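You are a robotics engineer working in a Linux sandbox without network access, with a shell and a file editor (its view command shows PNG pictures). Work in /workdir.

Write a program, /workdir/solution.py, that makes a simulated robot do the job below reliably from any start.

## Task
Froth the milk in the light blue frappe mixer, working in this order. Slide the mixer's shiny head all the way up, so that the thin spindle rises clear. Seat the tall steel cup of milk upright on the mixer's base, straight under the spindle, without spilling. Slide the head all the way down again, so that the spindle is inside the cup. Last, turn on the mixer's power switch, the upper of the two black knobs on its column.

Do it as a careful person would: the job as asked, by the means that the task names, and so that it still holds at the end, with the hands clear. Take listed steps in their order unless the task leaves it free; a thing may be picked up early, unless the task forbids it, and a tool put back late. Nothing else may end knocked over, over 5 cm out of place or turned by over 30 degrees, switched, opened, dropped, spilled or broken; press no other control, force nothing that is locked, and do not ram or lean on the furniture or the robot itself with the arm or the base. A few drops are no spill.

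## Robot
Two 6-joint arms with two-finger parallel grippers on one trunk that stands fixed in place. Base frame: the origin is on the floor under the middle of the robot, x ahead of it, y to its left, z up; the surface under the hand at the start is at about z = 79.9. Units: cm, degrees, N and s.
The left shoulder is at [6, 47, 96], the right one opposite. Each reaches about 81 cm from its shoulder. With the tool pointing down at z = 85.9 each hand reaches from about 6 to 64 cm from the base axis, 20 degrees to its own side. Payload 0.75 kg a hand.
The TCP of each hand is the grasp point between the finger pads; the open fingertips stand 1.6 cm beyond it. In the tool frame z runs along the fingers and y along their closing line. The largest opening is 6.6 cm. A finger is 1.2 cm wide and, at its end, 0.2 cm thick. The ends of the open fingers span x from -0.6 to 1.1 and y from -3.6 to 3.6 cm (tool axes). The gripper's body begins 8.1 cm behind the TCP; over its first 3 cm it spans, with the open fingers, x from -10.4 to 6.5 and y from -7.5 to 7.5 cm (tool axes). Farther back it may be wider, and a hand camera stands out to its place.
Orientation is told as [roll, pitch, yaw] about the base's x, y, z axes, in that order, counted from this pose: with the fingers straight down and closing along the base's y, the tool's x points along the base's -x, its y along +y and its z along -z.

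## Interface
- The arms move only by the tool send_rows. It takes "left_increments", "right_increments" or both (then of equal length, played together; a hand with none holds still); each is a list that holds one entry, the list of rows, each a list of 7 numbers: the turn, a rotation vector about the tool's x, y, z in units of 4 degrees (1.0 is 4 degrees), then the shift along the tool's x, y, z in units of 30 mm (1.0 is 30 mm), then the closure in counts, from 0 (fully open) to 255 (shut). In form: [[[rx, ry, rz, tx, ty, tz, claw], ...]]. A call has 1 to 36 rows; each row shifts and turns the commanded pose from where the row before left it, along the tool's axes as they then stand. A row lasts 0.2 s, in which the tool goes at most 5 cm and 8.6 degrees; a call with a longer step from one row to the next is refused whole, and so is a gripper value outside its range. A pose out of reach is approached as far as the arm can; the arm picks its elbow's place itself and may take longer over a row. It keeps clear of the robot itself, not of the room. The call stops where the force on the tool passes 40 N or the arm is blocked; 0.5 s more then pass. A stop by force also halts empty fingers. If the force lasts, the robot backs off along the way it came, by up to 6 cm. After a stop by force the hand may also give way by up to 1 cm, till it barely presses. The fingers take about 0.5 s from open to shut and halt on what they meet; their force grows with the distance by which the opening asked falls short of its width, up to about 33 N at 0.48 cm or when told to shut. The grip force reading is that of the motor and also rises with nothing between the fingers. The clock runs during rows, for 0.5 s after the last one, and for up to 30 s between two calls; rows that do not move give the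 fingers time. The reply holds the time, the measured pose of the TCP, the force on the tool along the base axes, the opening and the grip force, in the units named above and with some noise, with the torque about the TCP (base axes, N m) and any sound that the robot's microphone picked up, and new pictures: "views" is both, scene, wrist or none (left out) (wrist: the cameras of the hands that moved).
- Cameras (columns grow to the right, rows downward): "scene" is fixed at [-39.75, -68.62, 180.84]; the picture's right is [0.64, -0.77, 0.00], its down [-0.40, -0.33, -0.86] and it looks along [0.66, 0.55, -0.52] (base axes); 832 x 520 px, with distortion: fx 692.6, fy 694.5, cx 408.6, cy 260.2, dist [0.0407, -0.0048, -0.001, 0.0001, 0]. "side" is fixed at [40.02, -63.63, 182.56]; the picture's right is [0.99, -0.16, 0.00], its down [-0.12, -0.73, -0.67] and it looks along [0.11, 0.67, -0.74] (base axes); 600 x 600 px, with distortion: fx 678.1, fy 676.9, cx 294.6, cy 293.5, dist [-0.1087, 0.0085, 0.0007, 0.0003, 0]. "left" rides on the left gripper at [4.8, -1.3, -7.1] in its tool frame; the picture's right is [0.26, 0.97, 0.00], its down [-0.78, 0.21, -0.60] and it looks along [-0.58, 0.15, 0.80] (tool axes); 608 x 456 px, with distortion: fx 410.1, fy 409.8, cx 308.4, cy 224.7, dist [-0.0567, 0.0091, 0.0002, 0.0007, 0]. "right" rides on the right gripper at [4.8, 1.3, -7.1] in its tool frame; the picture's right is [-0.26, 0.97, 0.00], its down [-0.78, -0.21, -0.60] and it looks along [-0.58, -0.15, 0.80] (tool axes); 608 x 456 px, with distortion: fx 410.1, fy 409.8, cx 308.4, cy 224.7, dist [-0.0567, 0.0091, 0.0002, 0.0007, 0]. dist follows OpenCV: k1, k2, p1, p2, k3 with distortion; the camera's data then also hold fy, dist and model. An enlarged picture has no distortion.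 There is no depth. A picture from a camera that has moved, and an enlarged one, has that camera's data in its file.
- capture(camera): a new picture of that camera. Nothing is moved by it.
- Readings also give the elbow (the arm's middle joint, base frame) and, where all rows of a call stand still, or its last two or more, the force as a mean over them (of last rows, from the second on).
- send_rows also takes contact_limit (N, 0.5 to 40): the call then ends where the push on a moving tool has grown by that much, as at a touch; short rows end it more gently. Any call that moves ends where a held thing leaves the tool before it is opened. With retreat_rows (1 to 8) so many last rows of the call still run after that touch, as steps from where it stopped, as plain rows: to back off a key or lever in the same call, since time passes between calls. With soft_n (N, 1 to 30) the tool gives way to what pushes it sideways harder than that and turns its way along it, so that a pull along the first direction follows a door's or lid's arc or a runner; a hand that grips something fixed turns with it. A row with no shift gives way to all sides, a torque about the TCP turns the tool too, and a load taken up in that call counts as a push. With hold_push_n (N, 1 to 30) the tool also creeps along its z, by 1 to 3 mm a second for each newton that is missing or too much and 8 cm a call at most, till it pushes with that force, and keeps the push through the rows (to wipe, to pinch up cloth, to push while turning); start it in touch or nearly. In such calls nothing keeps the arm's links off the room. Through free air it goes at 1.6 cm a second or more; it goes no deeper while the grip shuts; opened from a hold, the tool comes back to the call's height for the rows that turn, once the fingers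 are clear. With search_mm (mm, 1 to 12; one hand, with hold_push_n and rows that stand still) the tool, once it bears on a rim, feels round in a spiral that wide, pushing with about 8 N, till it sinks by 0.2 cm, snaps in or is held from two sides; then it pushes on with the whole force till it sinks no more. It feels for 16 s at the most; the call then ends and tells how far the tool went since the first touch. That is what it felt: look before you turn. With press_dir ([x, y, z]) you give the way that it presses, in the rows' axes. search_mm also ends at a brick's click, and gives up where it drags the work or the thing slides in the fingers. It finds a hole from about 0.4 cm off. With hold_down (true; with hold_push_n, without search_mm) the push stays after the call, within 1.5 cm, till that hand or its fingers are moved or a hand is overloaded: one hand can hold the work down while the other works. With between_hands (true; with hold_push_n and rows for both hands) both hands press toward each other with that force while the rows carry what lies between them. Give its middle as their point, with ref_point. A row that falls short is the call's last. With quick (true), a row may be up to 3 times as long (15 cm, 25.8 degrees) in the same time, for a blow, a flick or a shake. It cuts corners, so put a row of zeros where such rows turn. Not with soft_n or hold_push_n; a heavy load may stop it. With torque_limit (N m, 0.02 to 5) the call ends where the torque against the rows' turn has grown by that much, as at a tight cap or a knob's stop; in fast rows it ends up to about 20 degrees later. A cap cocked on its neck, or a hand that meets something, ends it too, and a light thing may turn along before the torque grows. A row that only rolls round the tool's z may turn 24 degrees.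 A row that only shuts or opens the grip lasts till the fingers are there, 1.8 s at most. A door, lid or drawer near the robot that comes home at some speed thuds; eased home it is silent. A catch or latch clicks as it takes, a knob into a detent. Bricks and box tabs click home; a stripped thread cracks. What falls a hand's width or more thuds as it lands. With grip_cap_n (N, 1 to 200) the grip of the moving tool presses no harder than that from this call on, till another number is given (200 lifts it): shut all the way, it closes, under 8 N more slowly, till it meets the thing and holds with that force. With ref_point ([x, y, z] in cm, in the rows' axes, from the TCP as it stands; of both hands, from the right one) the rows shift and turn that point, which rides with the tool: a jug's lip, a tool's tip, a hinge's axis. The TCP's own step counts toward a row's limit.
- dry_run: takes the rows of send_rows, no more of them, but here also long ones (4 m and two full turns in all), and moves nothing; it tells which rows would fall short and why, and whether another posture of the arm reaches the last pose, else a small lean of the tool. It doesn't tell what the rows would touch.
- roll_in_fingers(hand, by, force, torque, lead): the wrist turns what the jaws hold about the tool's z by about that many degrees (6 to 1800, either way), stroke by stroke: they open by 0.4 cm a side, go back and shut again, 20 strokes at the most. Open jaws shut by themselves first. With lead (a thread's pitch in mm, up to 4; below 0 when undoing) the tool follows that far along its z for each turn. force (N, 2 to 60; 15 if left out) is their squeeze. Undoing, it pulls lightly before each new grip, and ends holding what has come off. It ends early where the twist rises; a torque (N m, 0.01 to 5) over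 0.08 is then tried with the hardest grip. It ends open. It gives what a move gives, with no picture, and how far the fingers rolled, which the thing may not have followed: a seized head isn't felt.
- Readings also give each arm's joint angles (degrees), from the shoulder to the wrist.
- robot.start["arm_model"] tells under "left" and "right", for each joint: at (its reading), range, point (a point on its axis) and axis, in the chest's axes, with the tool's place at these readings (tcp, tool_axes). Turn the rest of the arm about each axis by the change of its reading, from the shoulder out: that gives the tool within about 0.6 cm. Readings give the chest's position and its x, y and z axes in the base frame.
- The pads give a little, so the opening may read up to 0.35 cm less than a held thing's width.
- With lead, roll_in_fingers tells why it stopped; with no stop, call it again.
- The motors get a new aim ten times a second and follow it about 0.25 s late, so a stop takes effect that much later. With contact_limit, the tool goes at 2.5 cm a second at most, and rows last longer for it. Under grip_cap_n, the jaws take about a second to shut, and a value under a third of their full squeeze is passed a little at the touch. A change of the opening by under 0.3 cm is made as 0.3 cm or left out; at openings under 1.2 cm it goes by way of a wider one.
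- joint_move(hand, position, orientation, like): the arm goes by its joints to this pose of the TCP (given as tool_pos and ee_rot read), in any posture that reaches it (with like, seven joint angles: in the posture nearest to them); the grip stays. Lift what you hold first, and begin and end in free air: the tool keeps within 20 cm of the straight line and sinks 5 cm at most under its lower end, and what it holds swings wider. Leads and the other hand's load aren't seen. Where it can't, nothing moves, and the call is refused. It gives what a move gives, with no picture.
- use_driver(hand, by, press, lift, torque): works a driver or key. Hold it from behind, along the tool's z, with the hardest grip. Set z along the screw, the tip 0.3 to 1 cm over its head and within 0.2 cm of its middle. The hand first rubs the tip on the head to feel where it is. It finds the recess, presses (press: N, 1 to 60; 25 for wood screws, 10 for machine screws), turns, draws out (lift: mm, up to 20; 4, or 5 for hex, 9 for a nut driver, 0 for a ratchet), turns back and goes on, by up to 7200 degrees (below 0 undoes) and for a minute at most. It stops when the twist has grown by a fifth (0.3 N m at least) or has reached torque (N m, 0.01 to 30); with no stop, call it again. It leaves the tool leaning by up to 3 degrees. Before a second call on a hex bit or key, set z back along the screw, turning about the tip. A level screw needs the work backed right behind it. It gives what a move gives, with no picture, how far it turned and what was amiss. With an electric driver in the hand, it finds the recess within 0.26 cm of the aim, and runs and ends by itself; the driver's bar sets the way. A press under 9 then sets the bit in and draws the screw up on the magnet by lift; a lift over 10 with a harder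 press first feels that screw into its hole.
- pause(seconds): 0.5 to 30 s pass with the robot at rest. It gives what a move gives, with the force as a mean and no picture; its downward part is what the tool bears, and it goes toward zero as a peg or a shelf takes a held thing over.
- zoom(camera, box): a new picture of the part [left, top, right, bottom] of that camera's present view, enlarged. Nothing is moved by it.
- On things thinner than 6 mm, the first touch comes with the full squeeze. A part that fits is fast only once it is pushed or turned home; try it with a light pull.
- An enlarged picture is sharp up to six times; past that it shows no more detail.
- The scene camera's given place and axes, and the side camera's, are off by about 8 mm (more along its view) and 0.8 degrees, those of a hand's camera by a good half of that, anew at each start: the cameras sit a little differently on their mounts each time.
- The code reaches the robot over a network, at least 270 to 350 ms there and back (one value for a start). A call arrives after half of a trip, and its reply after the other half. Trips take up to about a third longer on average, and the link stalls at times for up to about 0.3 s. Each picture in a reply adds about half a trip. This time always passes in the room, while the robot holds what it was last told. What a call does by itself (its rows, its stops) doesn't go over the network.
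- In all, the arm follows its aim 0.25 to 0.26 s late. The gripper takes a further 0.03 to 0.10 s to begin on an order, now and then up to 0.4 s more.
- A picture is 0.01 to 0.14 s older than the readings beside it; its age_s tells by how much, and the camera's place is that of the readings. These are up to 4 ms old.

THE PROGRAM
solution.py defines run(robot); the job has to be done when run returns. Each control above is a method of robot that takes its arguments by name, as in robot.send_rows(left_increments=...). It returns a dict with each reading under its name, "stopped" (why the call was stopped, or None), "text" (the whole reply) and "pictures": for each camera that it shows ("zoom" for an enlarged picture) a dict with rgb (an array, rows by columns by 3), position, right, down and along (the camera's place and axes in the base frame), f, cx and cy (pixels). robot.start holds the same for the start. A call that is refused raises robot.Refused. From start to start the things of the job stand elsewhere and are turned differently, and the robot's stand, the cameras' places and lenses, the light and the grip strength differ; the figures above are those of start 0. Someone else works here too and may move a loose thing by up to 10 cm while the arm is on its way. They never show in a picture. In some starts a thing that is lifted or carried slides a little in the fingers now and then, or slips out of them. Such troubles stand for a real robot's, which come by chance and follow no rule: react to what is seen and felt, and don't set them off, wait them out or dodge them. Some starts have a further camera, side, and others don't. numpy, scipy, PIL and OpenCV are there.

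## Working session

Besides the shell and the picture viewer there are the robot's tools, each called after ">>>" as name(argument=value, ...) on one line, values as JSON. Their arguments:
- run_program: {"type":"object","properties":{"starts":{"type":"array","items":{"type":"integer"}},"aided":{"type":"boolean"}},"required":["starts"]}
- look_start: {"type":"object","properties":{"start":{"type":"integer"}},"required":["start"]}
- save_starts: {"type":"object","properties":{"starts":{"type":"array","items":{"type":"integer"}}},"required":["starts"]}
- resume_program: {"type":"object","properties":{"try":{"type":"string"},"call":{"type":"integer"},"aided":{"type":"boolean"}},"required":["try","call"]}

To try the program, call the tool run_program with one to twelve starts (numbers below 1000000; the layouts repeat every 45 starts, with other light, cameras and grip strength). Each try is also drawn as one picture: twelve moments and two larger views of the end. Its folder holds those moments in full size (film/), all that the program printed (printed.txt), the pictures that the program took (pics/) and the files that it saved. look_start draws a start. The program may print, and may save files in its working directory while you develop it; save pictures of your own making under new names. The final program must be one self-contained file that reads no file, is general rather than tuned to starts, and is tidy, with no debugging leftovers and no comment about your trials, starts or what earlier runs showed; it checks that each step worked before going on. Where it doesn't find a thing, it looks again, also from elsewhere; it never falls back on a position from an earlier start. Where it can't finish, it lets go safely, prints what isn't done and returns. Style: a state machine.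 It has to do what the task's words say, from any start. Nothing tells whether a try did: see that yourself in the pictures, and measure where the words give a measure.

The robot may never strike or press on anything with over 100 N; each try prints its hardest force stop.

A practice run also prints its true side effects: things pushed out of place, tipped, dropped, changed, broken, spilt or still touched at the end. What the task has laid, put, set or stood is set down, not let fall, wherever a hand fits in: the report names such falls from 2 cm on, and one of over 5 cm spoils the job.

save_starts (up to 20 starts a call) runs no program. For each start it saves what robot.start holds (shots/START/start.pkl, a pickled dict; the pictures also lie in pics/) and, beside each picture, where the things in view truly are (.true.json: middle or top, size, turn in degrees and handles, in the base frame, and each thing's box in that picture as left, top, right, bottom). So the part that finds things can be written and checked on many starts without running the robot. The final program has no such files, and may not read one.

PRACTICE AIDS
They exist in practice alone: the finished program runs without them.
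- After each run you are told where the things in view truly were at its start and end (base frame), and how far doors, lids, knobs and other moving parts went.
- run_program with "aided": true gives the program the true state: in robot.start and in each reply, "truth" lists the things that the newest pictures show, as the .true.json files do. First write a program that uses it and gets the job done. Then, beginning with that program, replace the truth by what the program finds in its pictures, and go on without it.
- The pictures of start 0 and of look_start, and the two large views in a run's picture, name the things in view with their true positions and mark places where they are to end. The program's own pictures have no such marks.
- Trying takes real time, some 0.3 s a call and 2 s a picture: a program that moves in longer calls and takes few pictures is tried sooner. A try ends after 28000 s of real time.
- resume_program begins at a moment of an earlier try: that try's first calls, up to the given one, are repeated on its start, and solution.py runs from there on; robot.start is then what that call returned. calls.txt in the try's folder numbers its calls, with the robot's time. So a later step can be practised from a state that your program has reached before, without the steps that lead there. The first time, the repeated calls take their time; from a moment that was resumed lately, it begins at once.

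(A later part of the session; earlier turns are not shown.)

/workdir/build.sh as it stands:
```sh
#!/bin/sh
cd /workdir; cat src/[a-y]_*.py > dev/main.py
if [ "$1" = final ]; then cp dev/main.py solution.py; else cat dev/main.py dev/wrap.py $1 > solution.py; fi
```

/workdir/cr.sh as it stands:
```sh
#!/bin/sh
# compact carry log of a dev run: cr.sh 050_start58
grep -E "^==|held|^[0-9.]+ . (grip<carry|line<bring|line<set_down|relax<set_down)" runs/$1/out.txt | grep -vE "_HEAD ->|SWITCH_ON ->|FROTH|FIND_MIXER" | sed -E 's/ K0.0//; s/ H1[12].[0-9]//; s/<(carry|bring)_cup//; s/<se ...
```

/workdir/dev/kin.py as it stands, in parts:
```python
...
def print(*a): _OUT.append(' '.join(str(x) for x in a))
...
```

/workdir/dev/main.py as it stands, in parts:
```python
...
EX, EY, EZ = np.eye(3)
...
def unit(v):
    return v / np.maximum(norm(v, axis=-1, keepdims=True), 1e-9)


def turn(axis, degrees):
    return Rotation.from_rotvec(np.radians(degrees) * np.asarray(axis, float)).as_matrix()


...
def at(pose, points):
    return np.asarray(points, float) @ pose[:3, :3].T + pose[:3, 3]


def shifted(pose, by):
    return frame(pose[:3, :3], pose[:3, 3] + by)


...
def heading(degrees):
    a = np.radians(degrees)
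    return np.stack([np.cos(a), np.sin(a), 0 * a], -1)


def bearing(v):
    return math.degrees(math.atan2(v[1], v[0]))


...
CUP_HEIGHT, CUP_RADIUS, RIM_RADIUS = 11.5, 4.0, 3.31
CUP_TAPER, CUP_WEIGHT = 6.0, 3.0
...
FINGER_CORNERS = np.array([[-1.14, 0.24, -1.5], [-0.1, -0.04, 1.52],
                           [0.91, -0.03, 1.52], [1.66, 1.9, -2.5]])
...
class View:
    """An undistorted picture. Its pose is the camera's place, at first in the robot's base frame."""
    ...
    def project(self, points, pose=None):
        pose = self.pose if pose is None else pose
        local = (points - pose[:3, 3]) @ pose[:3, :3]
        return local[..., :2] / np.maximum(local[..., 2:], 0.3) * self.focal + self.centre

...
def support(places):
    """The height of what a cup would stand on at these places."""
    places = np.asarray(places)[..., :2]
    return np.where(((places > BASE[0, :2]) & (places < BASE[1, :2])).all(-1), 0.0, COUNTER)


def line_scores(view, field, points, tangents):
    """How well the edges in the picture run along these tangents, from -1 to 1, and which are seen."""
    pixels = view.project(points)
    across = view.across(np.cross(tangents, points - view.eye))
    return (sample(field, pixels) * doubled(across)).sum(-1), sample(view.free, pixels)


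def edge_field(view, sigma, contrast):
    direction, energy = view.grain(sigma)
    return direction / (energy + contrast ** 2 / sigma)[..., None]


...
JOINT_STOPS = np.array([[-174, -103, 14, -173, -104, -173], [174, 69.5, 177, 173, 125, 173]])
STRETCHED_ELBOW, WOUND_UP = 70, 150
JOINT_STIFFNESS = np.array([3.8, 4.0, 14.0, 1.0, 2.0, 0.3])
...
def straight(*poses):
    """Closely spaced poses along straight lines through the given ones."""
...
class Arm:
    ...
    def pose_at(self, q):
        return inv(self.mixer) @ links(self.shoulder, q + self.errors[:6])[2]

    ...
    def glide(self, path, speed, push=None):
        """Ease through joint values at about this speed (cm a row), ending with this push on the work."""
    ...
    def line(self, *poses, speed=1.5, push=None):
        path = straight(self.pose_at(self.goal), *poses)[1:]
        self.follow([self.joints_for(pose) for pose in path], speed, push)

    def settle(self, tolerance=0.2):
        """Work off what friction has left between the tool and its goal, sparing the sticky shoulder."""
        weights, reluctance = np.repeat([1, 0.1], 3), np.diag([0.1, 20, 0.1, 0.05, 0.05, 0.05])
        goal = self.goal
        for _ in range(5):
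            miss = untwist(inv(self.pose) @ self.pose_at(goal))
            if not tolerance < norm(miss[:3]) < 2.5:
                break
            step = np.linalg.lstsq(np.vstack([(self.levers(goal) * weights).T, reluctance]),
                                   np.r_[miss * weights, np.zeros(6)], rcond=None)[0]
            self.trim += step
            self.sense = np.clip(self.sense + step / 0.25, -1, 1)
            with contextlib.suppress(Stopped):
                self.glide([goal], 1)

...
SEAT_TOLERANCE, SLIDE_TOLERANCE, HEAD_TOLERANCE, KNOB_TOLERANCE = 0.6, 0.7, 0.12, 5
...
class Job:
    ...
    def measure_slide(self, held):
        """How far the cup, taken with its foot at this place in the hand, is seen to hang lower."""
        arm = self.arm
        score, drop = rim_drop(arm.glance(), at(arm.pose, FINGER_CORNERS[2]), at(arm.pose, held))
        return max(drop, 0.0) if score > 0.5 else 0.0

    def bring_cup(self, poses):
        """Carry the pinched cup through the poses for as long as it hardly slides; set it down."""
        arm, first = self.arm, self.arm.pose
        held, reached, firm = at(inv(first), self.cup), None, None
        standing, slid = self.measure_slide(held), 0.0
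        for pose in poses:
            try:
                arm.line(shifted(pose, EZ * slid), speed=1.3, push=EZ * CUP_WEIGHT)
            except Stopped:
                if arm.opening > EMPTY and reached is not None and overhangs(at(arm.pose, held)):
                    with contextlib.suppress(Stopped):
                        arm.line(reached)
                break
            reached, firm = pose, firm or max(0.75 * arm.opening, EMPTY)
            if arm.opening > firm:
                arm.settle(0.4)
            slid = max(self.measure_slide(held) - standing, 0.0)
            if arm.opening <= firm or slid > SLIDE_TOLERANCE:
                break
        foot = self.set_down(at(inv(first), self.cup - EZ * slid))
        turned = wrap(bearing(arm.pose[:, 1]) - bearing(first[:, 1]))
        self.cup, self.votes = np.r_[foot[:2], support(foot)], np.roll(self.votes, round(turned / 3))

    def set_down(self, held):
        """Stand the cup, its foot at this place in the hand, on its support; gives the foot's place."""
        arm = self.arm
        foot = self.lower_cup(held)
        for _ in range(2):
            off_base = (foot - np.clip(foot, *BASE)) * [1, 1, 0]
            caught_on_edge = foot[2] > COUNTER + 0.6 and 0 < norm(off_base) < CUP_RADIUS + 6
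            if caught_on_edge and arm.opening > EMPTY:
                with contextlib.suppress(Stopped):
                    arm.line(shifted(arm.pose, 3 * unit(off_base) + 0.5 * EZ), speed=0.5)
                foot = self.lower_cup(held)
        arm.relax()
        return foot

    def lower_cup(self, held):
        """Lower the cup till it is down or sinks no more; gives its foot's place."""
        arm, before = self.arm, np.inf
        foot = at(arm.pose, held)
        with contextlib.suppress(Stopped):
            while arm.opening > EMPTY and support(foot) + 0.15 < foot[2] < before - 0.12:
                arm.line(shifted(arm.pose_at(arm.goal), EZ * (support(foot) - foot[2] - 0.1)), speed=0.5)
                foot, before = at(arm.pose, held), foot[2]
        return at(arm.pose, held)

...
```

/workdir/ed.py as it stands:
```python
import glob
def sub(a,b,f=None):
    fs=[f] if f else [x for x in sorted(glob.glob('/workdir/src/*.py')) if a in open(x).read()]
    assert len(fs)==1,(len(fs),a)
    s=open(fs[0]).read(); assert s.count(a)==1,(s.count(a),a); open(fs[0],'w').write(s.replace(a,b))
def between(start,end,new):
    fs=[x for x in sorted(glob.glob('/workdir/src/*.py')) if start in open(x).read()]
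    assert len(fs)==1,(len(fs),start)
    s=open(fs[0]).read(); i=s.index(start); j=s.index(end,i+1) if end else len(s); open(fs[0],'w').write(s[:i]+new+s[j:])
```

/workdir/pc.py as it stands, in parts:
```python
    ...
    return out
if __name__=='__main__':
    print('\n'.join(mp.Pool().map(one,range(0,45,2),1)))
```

```bash
cd /workdir && ./cr.sh 061_start2028 | sed -E 's/stopped in row ([0-9]+).*stop\)/STOP\1/' | cut -c1-150
```

```text
== FIND_CUP -> CARRY_CUP
l grip [-2.7 17.1 13.6] e0.3 w 2.8 C[5.1 14.7 -2.9] t0 h120
l grip [3.4 11.8 7.7] e0.2 w 0.77 C[4.9 14.7 -2.8] t1 h122 | 0.57 0.15
l line [3.3 11.7 8.7] e-0.4 w 0.38 C[6.2 14.2 -1.8] t13 h109 | 0.66 0.85
l relax_d [3.3 11.7 8.7] e0.2 w 0.38 C[6.3 14.2 -1.9] t13 h109
l grip [3.3 11.7 8.8] e0.3 w 2.8 C[6.9 13.9 -2.6] t8 h101
== CARRY_CUP -> CARRY_CUP
l grip [-0.5 17.6 14. ] e-0.1 w 2.8 C[6.5 12.9 -2.9] t0 h84
l grip [4.1 10.6 8.8] e0.1 w 0.59 C[6.7 12.6 -2.9] t0 h79 | 0.59 0.05
l line [4. 10.7 9.1] e-1. w 0.59 C[6.6 12.6 -2.6] t1 h78 | 0.60 0.00
l line [3.9 11. 9.5] e0. w 0.56 C[6.6 12.7 -2.3] t2 h77 STOP3
l line [4.4 11.1 9.5] e0. w 0.56 C[7.2 12.8 -2.4] t3 h77 STOP4
l relax_d [4.7 11.1 9.1] e0.1 w 0.56 C[7.6 12.7 -2.8] t3 h78
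l grip [4.8 11.1 9.1] e0.1 w 2.76 C[7.7 12.6 -2.9] t0 h77
== CARRY_CUP -> CARRY_CUP
l grip [0.1 17.5 14. ] e-0.1 w 2.76 C[7.7 12.6 -2.9] t0 h77
l grip [5.1 10.6 8.9] e0.  w 0.59 C[7.8 12.5 -2.9] t0 h73 | 0.61 0.05
l line [5.1 10.8 9.1] e-1.2 w 0.53 C[8. 12.6 -2.8] t1 h70 | 0.62 0.20
l line [5. 10.8 9.8] e0. w 0.49 C[8. 12.5 -2.1] t1 h68 STOP3
l line [5.5 10.9 10. ] e-0.3 w 0.49 C[8.5 12.6 -1.9] t2 h69
l relax_d [5.7 10.9 9.5] e0.3 w 0.49 C[8.8 12.6 -2.4] t3 h69
l grip [5.7 10.8 9.6] e0.5 w 2.8 C[9. 12.6 -2.9] t0 h68
== CARRY_CUP -> CARRY_CUP
l grip [-0.3 12.9 14.2] e0.3 w 2.8 C[9. 12.6 -2.9] t0 h68
l grip [7.6 9.5 9.2] e-0.  w 0.49 C[9. 12.5 -2.8] t1 h68 | 0.67 -0.20
l line [7.6 9.7 9.4] e0. w 0.45 C[8.9 12.6 -2.8] t0 h68 STOP5
l line [7.7 10. 9.3] e0. w 0.45 C[9.1 12.7 -2.8] t1 h67 STOP4
l relax_d [7.6 9.8 9.3] e-0. w 0.45 C[9.3 12.7 -2.8] t1 h66
l grip [7.6 9.8 9.4] e0.1 w 2.76 C[9.4 12.6 -2.9] t0 h66
== CARRY_CUP -> CARRY_CUP
l grip [-0.4 12.9 13.5] e-0.5 w 2.76 C[9.4 12.6 -2.9] t0 h66
l grip [8. 9.7 9.2] e-0. w 0.42 C[9.4 12.6 -2.9] t0 h66 | 0.67 -0.05
l line [8. 9.9 9.5] e-1.  w 0.38 C[9.5 12.6 -2.8] t1 h64 | 0.66 -0.10
l line [8. 9.9 9.8] e0. w 0.28 C[10. 12.6 -2.4] t5 h60 STOP3
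l line [8.1 10. 9.7] e-0.8 w 0.28 C[10.2 12.6 -2.4] t5 h59
l relax_d [8.2 10.1 9.6] e0. w 0.28 C[10.4 12.7 -2.6] t5 h58
l grip [8.2 10.1 9.7] e0. w 2.76 C[10.6 12.8 -2.8] t2 h59
== CARRY_CUP -> CARRY_CUP
l grip [0.8 13.1 13.5] e-0.4 w 2.76 C[10.5 12.7 -2.8] t2 h59
l grip [9.1 9.9 9.4] e0.2 w 0.38 C[10.7 12.6 -2.8] t2 h58 | 0.66 -0.35
l line [9. 10.1 9.8] e-0.9 w 0.24 C[10.9 12.7 -2.5] t3 h59 | 0.67 0.25
l line [9.2 10.2 10.9] e0. w 0.24 C[11.1 12.7 -1.5] t4 h59 STOP3
l line [9.2 10.2 9.7] e0. w 0.24 C[11.1 12.8 -2.8] t3 h58 STOP4
l relax_d [9.2 10.2 9.7] e0. w 0.24 C[11.2 12.7 -2.8] t3 h58
l grip [9.2 10.2 9.7] e0. w 2.76 C[11.3 12.8 -2.8] t3 h58
== CARRY_CUP -> CARRY_CUP
l grip [3.1 18. 13.7] e-0.2 w 2.76 C[11.3 12.8 -2.8] t3 h58
l grip [12. 16.2 9.3] e0.1 w 0.35 C[11.6 12.7 -2.8] t3 h56 | 0.74 0.00
l line [11.8 16.1 9.8] e-0.8 w 0.24 C[11.8 12.9 -2.6] t2 h58 | 0.70 0.10
l line [11.6 15.9 10.6] e0. w 0.24 C[11.7 12.8 -1.8] t3 h59 STOP2
l line [11.8 16.2 9.9] e0. w 0.24 C[11.8 13.1 -2.5] t3 h58 STOP4
l relax_d [11.9 16.1 10. ] e0.2 w 0.24 C[12.1 13.1 -2.4] t4 h58
l grip [12. 16. 10.1] e0.3 w 2.76 C[12.3 13.5 -2.8] t2 h57
== CARRY_CUP -> CARRY_CUP
l grip [4.4 18.3 14. ] e0.  w 2.76 C[12.3 13.5 -2.8] t2 h57
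l grip [13.2 16.7 9.5] e0.3 w 0.28 C[12.6 13.2 -2.8] t4 h59 | 0.73 -0.15
l line [13.2 16.8 11.5] e0.8 w 0.24 C[13. 13.7 -0.9] t2 h60 | 0.72 -0.15
l line [12.8 16.5 10.3] e0. w 0.24 C[12.4 13.6 -2.1] t3 h60 STOP3
l line [13. 16.7 9.9] e0. w 0.24 C[12.6 13.5 -2.5] t2 h60 STOP4
l relax_d [13.4 16.9 9.6] e0.1 w 0.24 C[13. 13.4 -2.8] t2 h59
l grip [13.4 16.9 9.7] e0.2 w 2.76 C[13. 13.5 -2.8] t2 h59
== CARRY_CUP -> CARRY_CUP
```

```bash
cd /workdir && for s in 3 22 58 206 390 1002 2022; do echo "#### $s"; ./cr.sh 061_start$s | grep -vE "^==|w 2\.[78].* t0|relax" | sed -E 's/stopped in row ([0-9]+).*stop\)/STOP\1/'; done
```

```text
#### 3
l grip [3.5 12. 7.7] e0.2 w 0.78 C[5. 15. -2.9] t2 h125 | 0.44 0.30
l line [3.4 11.9 8.8] e-0.4 w 0.68 C[5.3 14.6 -2.2] t5 h121 | 0.58 0.55
l line [3.2 12. 9. ] e0. w 0.68 C[5.1 14.6 -2. ] t5 h122 STOP3
l line [2.8 11.9 8.6] e0. w 0.68 C[4.7 14.5 -2.4] t5 h121 STOP4
l line [-18.1 12.5 9.3] e-0.3 w 0.44 C[-15.5 14.5 -3. ] t0 h105 | 0.75 1.40
l grip [-16.8 11.5 7.3] e0.3 w 0.54 C[-14.6 14.2 -2.9] t2 h101 | 0.57 0.10
l line [-17. 11.7 8.8] e0.1 w 0.37 C[-14.2 14. -1.2] t7 h94 | 0.62 0.20
l line [-21. 2.7 8.9] e0.1 w 0.37 C[-17.8 4.6 -1.2] t7 h85 | 0.62 0.20
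r grip [-15.1 3. 7.5] e0.1 w 0.68 C[-17.7 4.9 -2.8] t2 h75 | 0.69 0.20
r line [-15.1 3. 8.6] e-0.1 w 0.48 C[-17.6 5.4 -1.5] t7 h68 | 0.70 0.35
r line [-13.9 -3.1 8.9] e0.  w 0.48 C[-16. -0.5 -1.2] t7 h64 | 0.69 0.15
r line [-13.8 -3.7 10.9] e-0.2 w 0.48 C[-16. -1.1 0.8] t6 h63 | 0.70 0.15
r line [-2.2 -7.1 10.8] e0.2 w 0.48 C[-4.1 -4.1 0.6] t7 h53 | 0.70 0.45
#### 22
l grip [-22.9 36.8 7.2] e0.1 w 0.7 C[-21.9 33.5 -3. ] t1 h-51 | 0.70 -0.10
l line [-22.9 37. 8.8] e0.2 w 0.54 C[-21.5 33.9 -1.5] t4 h-47 | 0.72 0.15
l line [-15.9 11.1 8.9] e0.2 w 0.54 C[-15.9 7.8 -1.2] t4 h-77 | 0.73 0.35
l line [-15.8 11. 11.2] e-0.1 w 0.54 C[-16. 7.8 1. ] t4 h-78 | 0.72 -0.10
l line [-2.6 7.7 10.6] e0.2 w 0.54 C[-3.9 4.7 0.5] t4 h-99 | 0.72 0.15
#### 58
r grip [-15.1 23.5 7.8] e0.2 w 0.78 C[-17.6 25.7 -3. ] t1 h-156 | 0.69 0.10
r line [-15.2 23.3 8.7] e-0.4 w 0.5 C[-16.6 26.7 -2.5] t15 h-168 | 0.71 0.70
r line [-14.8 -4.3 10.2] e0.6 w 0.47 C[-14.7 -0.6 -1. ] t16 h167 | 0.74 0.85
r grip [-15.1 -4.8 8.7] e-0.  w 2.79 C[-14.5 -0.8 -2.5] t11 h165
r grip [-12.4 -4.6 7.5] e0.1 w 0.68 C[-14. -1.7 -3. ] t1 h161 | 0.68 0.20
r line [-12.4 -4.6 8.8] e-0.  w 0.56 C[-13.6 -1.5 -1.8] t4 h157 | 0.70 0.60
r line [-14.7 -4.6 9.3] e0.1 w 0.56 C[-15.9 -1.6 -1.1] t4 h158 | 0.69 0.65
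r line [-14.9 -4.6 11.6] e-0.1 w 0.56 C[-16.2 -1.6 1.2] t4 h158 | 0.70 0.60
r line [-3.2 -7.7 11.2] e0.2 w 0.56 C[-4. -4.5 0.7] t4 h152 | 0.70 0.65
#### 206
l grip [-14.2 21.5 7.2] e0.1 w 0.68 C[-12.3 23.9 -3. ] t1 h-26 | 0.61 -0.20
l line [-14.3 21.6 8.2] e-0.3 w 0.62 C[-12.4 23.9 -2. ] t2 h-28 | 0.62 0.50
l line [-27.6 14.8 8.7] e-0.3 w 0.62 C[-25.1 16.4 -1.5] t3 h-41 | 0.62 -0.20
r grip [-27.3 18.7 7.4] e0.1 w 0.68 C[-25.1 16.4 -3. ] t1 h-44 | 0.72 0.30
r line [-27.3 18.7 8.9] e0.1 w 0.34 C[-24.7 17.1 -3. ] t1 h-25 | 0.73 1.90
r grip [-26.7 19.6 7.4] e0.1 w 0.68 C[-24.7 17.4 -3. ] t0 h-25 | 0.73 0.30
r line [-27. 19.5 8.3] e-0.5 w 0.68 C[-24.9 17.3 -2.1] t1 h-25 | 0.72 0.10
r line [-17.4 1.7 9.1] e0.3 w 0.68 C[-16.3 -1. -1.6] t1 h-43 | 0.72 0.25
r line [-17.6 1.6 11.3] e0.1 w 0.68 C[-16.5 -1.1 0.7] t1 h-43 | 0.74 0.25
r line [-5.8 -1.4 11.4] e0.7 w 0.68 C[-4.5 -4. 0.7] t2 h-39 | 0.75 0.45
#### 390
l grip [-10.7 31.7 7.8] e0.3 w 0.86 C[-11. 28.4 -3. ] t0 h-145 | 0.56 -0.50
l line [-10.8 31.8 9.2] e-0. w 0.48 C[-10. 28.3 -1.8] t9 h-134 | 0.65 0.10
l line [-22.2 16. 9.6] e0.3 w 0.34 C[-23.5 12.5 -2. ] t18 h176 | 0.65 0.95
l grip [-22.1 16. 9. ] e-0.  w 2.83 C[-22.6 12.2 -2.6] t11 h177
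r grip [-19.3 10.8 7.4] e0.1 w 0.76 C[-21.8 12.4 -3. ] t1 h-176 | 0.65 0.30
r line [-19.4 10.6 8.5] e-0.3 w 0.71 C[-21.9 12.2 -2. ] t1 h-177 | 0.65 0.05
r line [-14.4 -3.9 8.5] e-0.2 w 0.71 C[-16.3 -1.7 -2. ] t2 h167 | 0.56 0.05
r line [-14.3 -4.1 11. ] e-0.2 w 0.71 C[-16.2 -1.8 0.4] t2 h167 | 0.58 0.10
r line [-2.6 -7.2 10.9] e0.3 w 0.71 C[-4.1 -4.7 0.2] t2 h158 | 0.53 0.00
#### 1002
l grip [4.9 28.8 9.3] e0.4 w 0.45 C[5.4 25.3 -2.9] t2 h-170 | 0.54 -0.55
l line [4.8 28.9 10.3] e-0.2 w 0.45 C[5.4 25.5 -2.1] t2 h-170 | 0.51 -0.65
l line [-23.2 13.6 10.5] e0.  w 0.38 C[-24. 10.7 -2.4] t6 h160 | 0.68 0.15
r grip [-20.8 8.1 7.4] e0.1 w 0.66 C[-23.2 10. -3. ] t1 h156 | 0.72 0.35
r line [-20.8 8. 8.5] e-0.3 w 0.59 C[-23. 10.1 -2.1] t2 h153 | 0.73 0.10
r line [-14.2 -4.1 8.6] e-0.1 w 0.59 C[-15.9 -1.5 -1.9] t2 h140 | 0.68 0.35
r line [-14.1 -4.2 11.1] e-0.1 w 0.59 C[-15.8 -1.6 0.5] t2 h139 | 0.69 0.35
r line [-2.5 -7.4 10.8] e0.3 w 0.59 C[-3.8 -4.5 0.3] t3 h132 | 0.67 0.55
#### 2022
l grip [-2.2 20.7 7.3] e0.2 w 0.57 C[-4.2 17.9 -2.6] t4 h-63 | 0.64 0.45
l line [-2.5 20.6 8.5] e-0.1 w 0.35 C[-4. 17.2 -1.3] t9 h-56 | 0.69 0.95
l line [-13.5 17. 9.1] e0.1 w 0.31 C[-15.3 13.9 -0.6] t13 h-65 | 0.75 1.00
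l line [-21.8 6.5 9. ] e-0.1 w 0.31 C[-24.2 4.1 -0.8] t13 h-78 | 0.74 0.95
l grip [-21.6 6.3 7.9] e0.1 w 2.8 C[-23.4 4. -2.8] t3 h-61
r grip [-25.9 6.7 7.5] e0.2 w 0.69 C[-23.6 4.4 -3. ] t2 h-61 | 0.64 0.25
r line [-25.9 6.7 8.4] e-0.5 w 0.62 C[-23.6 4.5 -2.3] t2 h-59 | 0.66 0.25
r line [-18.3 1.5 9.5] e0.6 w 0.6 C[-16.4 -1. -1.1] t2 h-67 | 0.65 0.20
r line [-18.2 1.1 10.7] e-0.6 w 0.6 C[-16.3 -1.4 -0. ] t2 h-68 | 0.69 0.40
r line [-5.8 -1.4 11.5] e0.7 w 0.6 C[-4.2 -4. 1. ] t3 h-75 | 0.68 0.25
```

```bash
cd /workdir && grep -nE "^[0-9.]+ l" runs/061_start2028/out.txt | sed -n 14,52p | sed -E 's/stopped in row ([0-9]+).*/STOP\1/; s/ K0.0//; s/ H1[12].[0-9]//; s/ C\[.*h-?[0-9]+//; s/<(carry|bring)_cup//' | cut -c1-140; echo; grep -E "^[0-9.]+ l" runs/060_start2028/out.txt | sed -n 14,24p | sed -E 's/stopped in row ([0-9]+).*/STOP\1/; s/ K0.0//; s/ H1[12].[0-9]//; s/ C\[.*h-?[0-9]+//; s/<(carry|bring)_cup//' | cut -c1-140
```

```text
63:93.1 l line [1.5 13.7 12. ] e [0.2 0.2 0.2] F [-24 17 -4] w 2.8 q [-33 43 53 -5 44 -8]
64:94.8 l settle [1.4 13.5 11.7] e [0.1 -0. -0.1] F [-2 2 3] w 2.8 q [-33 43 53 -5 43 -9]
67:98.7 l line [3.4 11.8 7.7] e [0.1 -0. 0.1] F [-27 19 -2] w 2.8 q [-34 53 43 -4 44 -9]
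68:100.4 l grip [3.4 11.8 7.7] e [0.1 0. 0.2] F [-28 20 -1] w 0.77 q [-34 53 43 -4 45 -9]
70:102.9 l line [3.3 11.7 8.7] e [-0.1 -0.2 -0.4] F [0 1 -13] w 0.38 q [-34 52 41 -4 46 -10]
72:105.1 l line<lower_cup [3.2 11.6 8.5] e [0. 0. 0.] F [-10 8 -4] w 0.38 q [-34 52 42 -4 46 -10] STOP3
73:107.0 l relax<set_down [3.3 11.7 8.7] e [0.1 0.1 0.2] F [-15 9 -3] w 0.38 q [-34 52 42 -5 46 -10]
74:108.6 l grip [3.3 11.7 8.8] e [0.2 0. 0.3] F [-11 8 -3] w 2.8 q [-34 52 42 -5 46 -10]
75:112.7 l line [-2.6 17. 14.5] e [0.2 0. 0. ] F [21 -14 1] w 2.8 q [-32 29 72 -7 38 -6]
77:116.9 l travel<look_at [-7. 21.3 17.8] e [0.2 0.1 -0.2] F [-16 18 -6] w 2.8 q [-45 30 64 41 73 29]
78:116.9 l learn_lag<travel [-7. 21.3 17.8] e [0.2 0.1 -0.2] F [-16 18 -6] w 2.8 q [-45 30 64 41 73 29]
79:118.5 l grip<look_at [-6.9 21.3 17.9] e [0.3 0.1 -0.1] F [-16 18 -6] w 6.61 q [-45 31 63 41 74 30]
83:123.4 l travel [-0.6 17.5 13.9] e [0.4 -0. -0.1] F [4 -3 6] w 6.61 q [-26 32 73 -35 35 33]
84:123.4 l learn_lag<travel [-0.6 17.5 13.9] e [0.4 -0. -0.1] F [4 -3 6] w 6.61 q [-26 32 73 -35 35 33]
85:125.1 l grip [-0.5 17.6 14. ] e [0.4 0.1 -0.1] F [1 -1 5] w 2.8 q [-26 32 73 -35 35 34]
86:127.6 l line [2.5 13.2 12.5] e [0.2 0.1 -0. ] F [-25 14 -2] w 2.8 q [-29 44 54 -28 40 24]
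87:129.3 l settle [2.3 13. 12.6] e [0.1 -0.1 0. ] F [-25 14 -3] w 2.8 q [-29 44 54 -28 40 24]
90:132.9 l line [4.1 10.6 8.7] e [0.1 -0.1 0. ] F [-29 17 -1] w 2.8 q [-30 54 42 -26 41 21]
91:134.6 l grip [4.1 10.6 8.8] e [0.1 -0.1 0.1] F [-6 5 2] w 0.59 q [-30 54 42 -26 41 20]
93:137.2 l line [4. 10.7 9.1] e [0. 0. -1.] F [2 -1 -13] w 0.59 q [-30 54 41 -25 43 19]
94:138.8 l settle [4.1 10.8 9.7] e [0.1 0.1 -0.4] F [3 -1 -15] w 0.59 q [-30 54 40 -25 44 19]
96:140.8 l line [3.9 11. 9.5] e [0. 0. 0.] F [-30 16 -6] w 0.56 q [-30 53 41 -25 44 19] STOP3
97:142.7 l line [4.4 11.1 9.5] e [0. 0. 0.] F [-12 7 -3] w 0.56 q [-30 53 42 -25 42 19] STOP4
98:144.7 l line<lower_cup [4.7 11.2 9.1] e [0.3 0.1 0.4] F [10 -4 8] w 0.53 q [-30 54 42 -25 41 19]
99:146.3 l line<lower_cup [4.6 11. 9. ] e [0.2 -0.1 0.6] F [7 -4 9] w 0.56 q [-30 54 43 -26 40 20]
100:148.0 l relax<set_down [4.7 11.1 9.1] e [0.1 0.1 0.1] F [-23 10 -3] w 0.56 q [-30 54 43 -27 40 21]
101:149.7 l grip [4.8 11.1 9.1] e [0.1 0.1 0.1] F [-6 3 0] w 2.76 q [-30 54 42 -27 40 21]
102:153.7 l line [-0.3 18.1 14.1] e [0. 0.1 -0.3] F [23 -11 0] w 2.76 q [-26 32 73 -37 35 34]
104:158.8 l travel<look_at [-3.8 21.6 17.8] e [0.1 0.3 -0.3] F [16 -15 -1] w 2.76 q [-44 25 83 67 48 40]
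105:158.8 l learn_lag<travel [-3.8 21.6 17.8] e [0.1 0.3 -0.3] F [16 -15 -1] w 2.76 q [-44 25 83 67 48 40]
106:160.4 l grip<look_at [-3.8 21.5 17.8] e [0.1 0.2 -0.3] F [12 -10 -3] w 6.54 q [-44 25 83 67 48 40]
110:166.2 l travel [0. 17.5 14. ] e [0.2 -0. -0. ] F [-14 6 1] w 6.54 q [-26 31 76 -45 29 43]
111:166.2 l learn_lag<travel [0. 17.5 14. ] e [0.2 -0. -0. ] F [-14 6 1] w 6.54 q [-26 31 76 -45 29 43]
112:167.9 l grip [0.1 17.5 14. ] e [0.3 -0. -0.1] F [-19 9 -1] w 2.76 q [-26 31 76 -45 29 42]
113:170.3 l line [3.1 13.1 12.4] e [0. -0.1 -0.1] F [-24 12 -2] w 2.76 q [-28 43 58 -35 33 30]
116:174.0 l line [5.1 10.5 8.9] e [-0. -0.2 -0.1] F [-29 15 -1] w 2.76 q [-30 53 45 -32 35 26]
117:175.7 l grip [5.1 10.6 8.9] e [0.1 -0.1 0. ] F [3 -1 5] w 0.59 q [-30 53 46 -32 34 27]
119:178.2 l line [5.1 10.8 9.1] e [0. 0.2 -1.2] F [12 -4 -12] w 0.53 q [-30 53 45 -30 35 24]
120:179.8 l settle [5.1 10.8 9.9] e [0.1 0.2 -0.4] F [2 1 -16] w 0.49 q [-29 53 44 -30 37 25]

95.6 l line [1.5 13.6 12. ] e [0.1 0.1 0.2] F [-24 16 -4] w 2.8 q [-33 43 52 -5 44 -9]
97.3 l settle [1.5 13.5 11.7] e [0.1 -0.1 -0.1] F [-1 2 4] w 2.8 q [-33 43 53 -5 44 -9]
101.1 l line [3.4 11.9 7.6] e [0. 0.1 0.1] F [-28 20 0] w 2.8 q [-33 52 44 -5 43 -9]
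102.8 l grip [3.4 11.9 7.7] e [0. 0.1 0.1] F [-25 16 0] w 0.8 q [-33 52 44 -5 43 -9]
105.7 l line [3.5 11.8 9.2] e [0. 0. 0.] F [-11 8 -3] w 0.42 q [-33 52 41 -4 46 -10] STOP5
108.0 l line [3.2 11.9 8.6] e [0. 0. 0.] F [-29 20 -6] w 0.42 q [-33 51 43 -5 45 -10] STOP3
109.6 l line [2.7 11.8 8.4] e [0. 0. 0.] F [-28 19 -5] w 0.42 q [-34 50 46 -5 43 -10] STOP4
114.6 l line [-17.9 12.6 9.1] e [0.6 0.1 -0.5] F [15 -14 -5] w 0.42 q [-46 17 102 -9 20 -5]
116.4 l settle [-18.4 12.4 9.4] e [0.1 -0.1 -0.1] F [0 -1 -13] w 0.42 q [-46 17 101 -9 23 -4]
120.1 l line [-21.3 2.9 9.5] e [0. 0. -0.] F [-11 18 -5] w 0.42 q [-55 27 84 -7 30 -6]
123.1 l line<lower_cup [-21.3 2.7 8.1] e [0.1 -0.1 0.1] F [3 -5 7] w 0.42 q [-55 28 86 -8 27 -5]
```

```bash
cd /workdir && python3 - <<'E'
import pickle,numpy as np
np.set_printoptions(suppress=True,precision=1,linewidth=200)
L=pickle.load(open('runs/061_start2028/log.pkl','rb'))
n=0
for e in L:
    if 'r' in e and e['r']['stopped']:
        n+=1
        if n<=4: print(e['tag'],e['q'],e['goal'],e['cmd']); print(e['r']['text'][:700]); print()
E
```

```text
line<lower_cup [-33.7  52.3  41.7  -4.3  46.   -9.9] [-33.7  52.3  41.7  -4.3  46.   -9.9] [-33.7  50.9  41.7  -4.3  46.   -9.9]
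t: 105.1
left_tool_pos: [63.76, 7.13, 92.22]
left_ee_rot: [-13.5, -38.2, -17.3]
left_contact_force: [-10.5, 7.5, -3.6]
left_ft_torque: [-0.34, -0.23, 0.01]
left_grip_width: 0.38
left_grip_force: 31.2
left_joint angles: [33.7, 52.4, 0.0, 41.7, 4.4, 46.0, 9.7]
left_elbow: [28.81, 31.82, 109.59]
right_tool_pos: [29.95, -47.01, 116.18]
right_ee_rot: [0.5, -0.6, 0.3]
right_contact_force: [-1.9, 1.4, -2.3]
right_ft_torque: [-0.13, -0.36, -0.06]
right_grip_width: 6.58
right_grip_force: 0.1
right_joint angles: [-0.4, -19.8, 0.0, 90.5, 0.5, 108.7, -0.5]
right_elbow: [1.41, -47.0, 126.2]
left joints allow a turn about the tool's z of: [180.0, -160.0]
chest position: [0.0, 0.0, 96.0]
chest axes: [[1.0,

line<bring_cup [-29.9  53.3  40.9 -24.9  44.2  19.3] [-29.9  53.3  40.9 -24.9  44.2  19.3] [-29.9  51.9  40.9 -24.9  44.2  19.3]
t: 140.8
left_tool_pos: [64.51, 6.51, 93.23]
left_ee_rot: [-16.2, -44.6, -31.2]
left_contact_force: [-30.1, 16.2, -5.9]
left_ft_torque: [-0.16, -0.13, 0.16]
left_grip_width: 0.56
left_grip_force: 31.4
left_joint angles: [30.0, 53.5, 0.0, 40.7, 24.9, 44.3, -19.3]
left_elbow: [30.01, 33.22, 109.1]
right_tool_pos: [29.95, -47.01, 116.18]
right_ee_rot: [0.5, -0.6, 0.3]
right_contact_force: [-0.8, 1.2, -2.2]
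right_ft_torque: [-0.12, -0.34, -0.08]
right_grip_width: 6.58
right_grip_force: 0.0
right_joint angles: [-0.4, -19.8, 0.0, 90.5, 0.5, 108.7, -0.5]
right_elbow: [1.41, -47.0, 126.2]
left joints allow a turn about the tool's z of: [150.0, -190.0]
chest position: [0.01, 0.0, 96.0]
chest axes: [[

line<bring_cup [-29.9  53.2  41.8 -24.7  42.1  19. ] [-29.9  53.2  41.8 -24.7  42.1  19. ] [-29.9  51.8  41.8 -24.7  42.1  19. ]
t: 142.7
left_tool_pos: [64.96, 6.65, 93.14]
left_ee_rot: [-16.1, -45.7, -30.1]
left_contact_force: [-11.5, 6.9, -2.6]
left_ft_torque: [-0.24, -0.16, 0.18]
left_grip_width: 0.56
left_grip_force: 30.3
left_joint angles: [29.9, 53.4, 0.0, 41.5, 24.7, 42.1, -19.0]
left_elbow: [30.01, 33.22, 109.1]
right_tool_pos: [29.95, -47.01, 116.18]
right_ee_rot: [0.5, -0.6, 0.3]
right_contact_force: [-2.5, 0.5, -2.7]
right_ft_torque: [-0.12, -0.37, -0.06]
right_grip_width: 6.58
right_grip_force: 0.0
right_joint angles: [-0.4, -19.8, 0.0, 90.5, 0.5, 108.7, -0.5]
right_elbow: [1.41, -47.0, 126.2]
left joints allow a turn about the tool's z of: [150.0, -190.0]
chest position: [0.0, 0.0, 96.0]
chest axes: [[1.

line<bring_cup [-29.3  52.8  44.3 -31.2  36.8  25.5] [-29.3  52.8  44.3 -31.2  36.8  25.5] [-29.3  51.3  44.3 -31.2  36.8  25.5]
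t: 183.4
left_tool_pos: [65.62, 6.35, 93.49]
left_ee_rot: [-18.6, -50.1, -28.7]
left_contact_force: [-25.2, 13.6, -5.3]
left_ft_torque: [-0.16, -0.15, 0.21]
left_grip_width: 0.49
left_grip_force: 31.6
left_joint angles: [29.3, 53.0, 0.0, 44.0, 31.1, 37.0, -25.4]
left_elbow: [30.0, 33.49, 109.3]
right_tool_pos: [29.95, -47.02, 116.18]
right_ee_rot: [0.5, -0.6, 0.3]
right_contact_force: [-1.4, 1.1, -3.2]
right_ft_torque: [-0.12, -0.35, -0.06]
right_grip_width: 6.58
right_grip_force: 0.2
right_joint angles: [-0.4, -19.8, 0.0, 90.5, 0.5, 108.7, -0.5]
right_elbow: [1.41, -47.0, 126.2]
left joints allow a turn about the tool's z of: [150.0, -200.0]
chest position: [0.01, 0.0, 96.0]
chest axes: [[1
```

```bash
cd /workdir && grep -nE " (13[4-9]|14[0-3]|17[7-9]|18[0-4])\.[0-9]" runs/061_start2028/calls.txt | cut -c1-120; head -3 runs/061_start2028/calls.txt | cut -c1-200; ls dev; python3 - <<'E'
import pickle,numpy as np,glob
np.set_printoptions(suppress=True,precision=2,linewidth=200)
L=pickle.load(open('runs/061_start2028/log.pkl','rb'))
for e in L:
    if 'r' in e and 138<e['r']['t']<139.5: print(e['tag'],e['q'],e['goal'].tolist(),e['cmd'].tolist(),e['sense'])
E
```

```text
67:67 134.6 s send_rows
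68:68 135.0 s capture
69:69 137.2 s send_rows
70:70 138.8 s send_rows
71:71 139.2 s capture
72:72 140.8 s send_rows
73:73 142.7 s send_rows
89:89 178.2 s send_rows
90:90 179.8 s send_rows
91:91 181.5 s send_rows
92:92 181.9 s capture
93:93 183.4 s send_rows
1 0.2 s capture
2 0.8 s capture
3 1.4 s capture
e1.py
e2.py
e3.py
e4.py
e5.py
e6.py
e7.py
e8.py
final_v2.py
final_v3.py
final_v4.py
g1.py
g2.py
kin.py
knobs.pkl
main.py
peek.py
probe.py
src_v3
src_v4
tk.py
tm.py
vis0.py
wrap.py
x1.py
x20.py
x21.py
x22.py
x23.py
settle<bring_cup [-30.02  53.73  39.99 -24.86  44.22  18.94] [-30.34298013353796, 52.502452765781015, 42.10107366413718, -24.69199339296549, 42.07260019631353, 19.14846716105719] [-30.25495763859845, 49.142105230462136, 39.153724239042496, -25.094308467059847, 44.48378407885917, 18.624843218730234] [-0.57 -1.   -1.    0.69  1.   -1.  ]
```

```bash
cd /workdir && python3 - <<'E'
import re,glob,collections,numpy as np
C=collections.defaultdict(list); n=0
for f in sorted(glob.glob('runs/0[3-6]*/out.txt')):
    n+=1; st='FIND_MIXER'
    for l in open(f):
        if l.startswith('=='): st=l.split()[-1]
        m=re.match(r'([\d.]+) (\w) (\S+) .* w ([\d.]+) q \[([^\]]*)\].*stopped in row (\d+)[^:]*: (.*)',l)
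        if m: C[(m[3],m[7][:22])].append((f[5:-8].replace('_start',':'),int(m[5].split()[2])))
print(n)
for k,v in C.items():
    d=collections.defaultdict(list)
    for a,b in v: d[a].append(b)
    print(k,' '.join(a+str(b).replace(' ','') for a,b in d.items()))
E
```

```text
64
('pull_bar<slide_head', 'the arm was blocked (h') 031:436[79]
('pull_bar<slide_head', 'the force on the tool ') 031:436[79,79,79,79] 031:897[78,78,78,78]
('relax<switch_on', 'the force on the tool ') 031:436[34] 041:153[34]
('line<switch_on', 'the force on the tool ') 031:574[69,69] 031:758[56] 032:666[56] 034:1002[65,65,65] 034:1010[44,45] 042:520[48] 043:26[52] 047:22[61] 060:2061[55] 061:1002[64] 061:22[61]
('switch_on', 'the arm was blocked (h') 032:52[59]
('line<bring_cup', 'the held thing left th') 032:58[80] 049:2022[65]
('grip<switch_on', 'the force on the tool ') 034:1002[65] 034:1010[44]
('switch_on', 'the force on the tool ') 034:1010[44]
('line<sweep_fin', 'the force on the tool ') 040:1008[39,46,37,35,41] 040:63[39,37,40] 041:1008[37]
('settle<sweep_fin', 'the force on the tool ') 040:1008[43,36,39,40,39]
('settle<bring_cup', 'the force on the tool ') 052:39[76]
('line<bring_cup', 'the force on the tool ') 060:2028[41,43,46] 061:2028[41,42,44,36,38,35,26,28,33,35,25,27] 061:3[44,47]
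('line<lower_cup', 'the force on the tool ') 061:2028[42,35]
('roll_fin<switch_on', 'the arm was blocked (h') 061:3[51]
```

```bash
cd /workdir && cat > rd.py <<'E'
import sys,pickle,glob,re
sys.path.insert(0,'dev')
from main import *
def fit(view,pinch,foot,prior,span=60):
    angle = bearing(view.eye - foot) + np.linspace(-span, span, 40)
    near_rim = foot + RIM_RADIUS * heading(angle) + CUP_HEIGHT * EZ
    tries = np.array(list(itertools.product(np.arange(-1.2, 2.5, 0.05), range(-4, 25), range(-20, 21, 4))))
    turns = turn(tries[:, 1:] @ [heading(bearing(foot - pinch) - 90), EZ], 1).transpose(0, 2, 1)
    points = (near_rim - pinch) @ turns + pinch - tries[:, :1, None] * EZ
    scores, seen = line_scores(view, edge_field(view, 3, 0.03), points, heading(angle + 90) @ turns)
    oddness = norm((tries - [0, 6, 0]) / prior, axis=1) ** 2
    scores = (scores * seen).sum(1) / (seen.sum(1) + 4) - 0.01 * oddness
    return scores.max(), tries[scores.argmax()], points[scores.argmax()]
def load():
    D=[]
    for f in sorted(glob.glob('runs/06[1-9]*/log.pkl')):
        for e in pickle.load(open(f,'rb')):
            if e['tag']=='rim':
                v=View.__new__(View); v.__dict__.update(e['view']); v.rgb=v.rgb.astype(np.float32); v.free=v.free.astype(np.float32); e['v']=v; e['run']=f[5:-8].replace('_start',':')
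                m=re.search(r'C\[([^\]]*)\] t(\d+) h(-?\d+)',e['truth'])
                if not m: continue
                e['c']=np.array(m[1].split(),float); e['t']=int(m[2]); e['h']=int(m[3])
                if ' grip<' in e['line']: first=e
                e['first']=first; D.append(e)
    return D
if __name__=='__main__':
    D=load(); ims=[]
    for e in D:
        if e['t']>=9 or e['res'][1]>1.2:
            im=np.clip(e['v'].rgb,0,255).astype(np.uint8)
            ring=e['foot']+RIM_RADIUS*heading(np.arange(0,360,10))+CUP_HEIGHT*EZ
            for p in e['v'].project(ring): cv2.circle(im,tuple(p.astype(int)),2,(255,0,0),-1)
            cv2.putText(im,'%s t%d d%.2f'%(e['run'],e['t'],e['res'][1]),(5,25),0,0.8,(255,255,0),2)
            ims.append(cv2.resize(im,(456,342)))
    ims=ims[:9]; ims+= [ims[0]*0]*(9-len(ims))
    cv2.imwrite('v/rd.png',np.vstack([np.hstack(ims[k:k+3]) for k in (0,3,6)])[...,::-1])
E
python3 rd.py
```

```text
(no output)
```

View /workdir/v/rd.png

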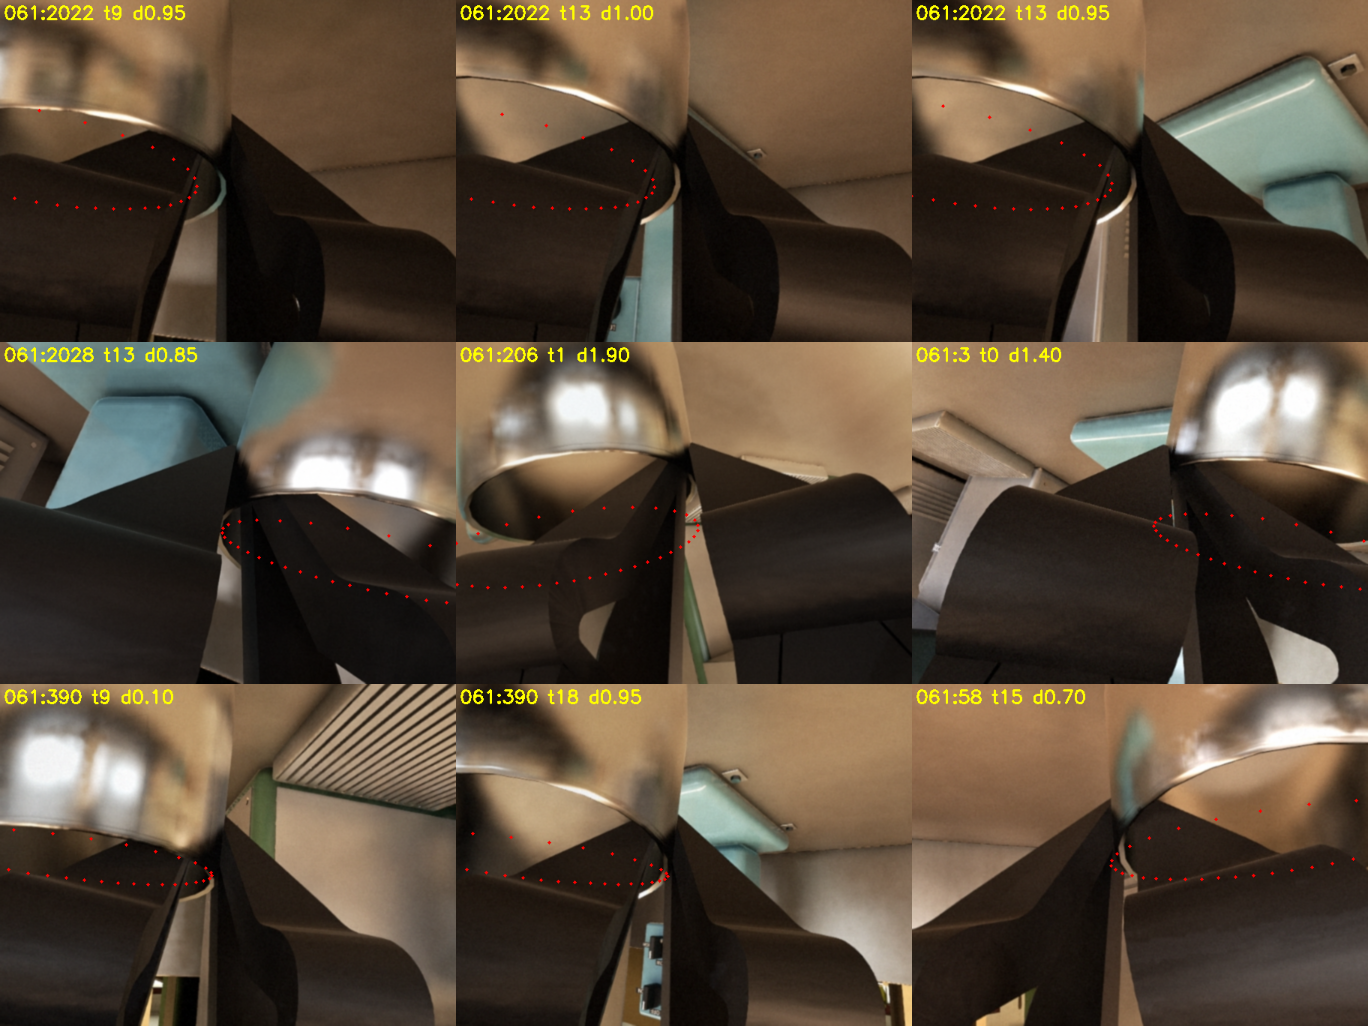

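```bash
cd /workdir && python3 - <<'E'
from ed import *
sub("STRETCHED_ELBOW, WOUND_UP = 70, 150","STRAIGHT_ELBOW, STRETCHED_ELBOW, WOUND_UP = 54, 70, 150")
sub('''    def settle(self, tolerance=0.2):''','''    def haul(self, pose, speed, push=None):
        """Carry a load along a line, inching for as long as the elbow is nearly straight."""
        for q in map(self.joints_for, straight(self.pose_at(self.goal), pose)[1:]):
            if self.goal[2] > STRAIGHT_ELBOW:
                self.line(pose, speed=speed, push=push)
                break
            for goal in np.linspace(self.goal, q, 2 + int(abs(q - self.goal)[2] / 3))[1:]:
                self.inch(goal, speed, push)

    def inch(self, goal, speed, push):
        """Move shoulder and elbow in turn, the lifting one first, or their frictions would add up to a stop."""
        for joint, idle in sorted(((1, 2), (2, 1)), key=lambda pair: (goal - self.goal)[pair[0]]):
            self.sense[[joint, idle]] = np.sign((goal - self.goal)[joint])
            self.glide([np.where(np.arange(6) == idle, self.goal, goal)], speed, push)

    def settle(self, tolerance=0.2):''')
sub("arm.line(shifted(pose, EZ * slid), speed=1.3, push=EZ * CUP_WEIGHT)","arm.haul(shifted(pose, EZ * slid), 1.3, EZ * CUP_WEIGHT)")
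sub("arm.line(shifted(arm.pose_at(arm.goal), EZ * (support(foot) - foot[2] - 0.1)), speed=0.5)","arm.haul(shifted(arm.pose_at(arm.goal), EZ * (support(foot) - foot[2] - 0.1)), 0.5)")
sub("arm.line(shifted(arm.pose, 3 * unit(off_base) + 0.5 * EZ), speed=0.5)","arm.haul(shifted(arm.pose, 3 * unit(off_base) + 0.5 * EZ), 0.5)")
sub('''        """Carry the pinched cup through the poses for as long as it hardly slides; set it down."""
''','''        """Carry the pinched cup through the poses for as long as most of the pinch is left; set it down.

        A cup that has swung in the fingers looks like one that has slid, but its foot is only half as low.
        """
''')
sub('''        standing, slid = self.measure_slide(held), 0.0
''','''        standing, slid = self.measure_slide(held), 0.0
        depth = self.cup[2] + CUP_HEIGHT - at(first, FINGER_CORNERS[2])[2]
''')
sub("slid > SLIDE_TOLERANCE:","slid > max(SLIDE_TOLERANCE, 0.4 * depth):")
sub("self.cup - EZ * slid))","self.cup - EZ * slid / 2))")
E
./build.sh; awk 'length>110' dev/main.py; grep -n "haul\|inch" sim.py
```

```text
        """Move shoulder and elbow in turn, the lifting one first, or their frictions would add up to a stop."""
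```

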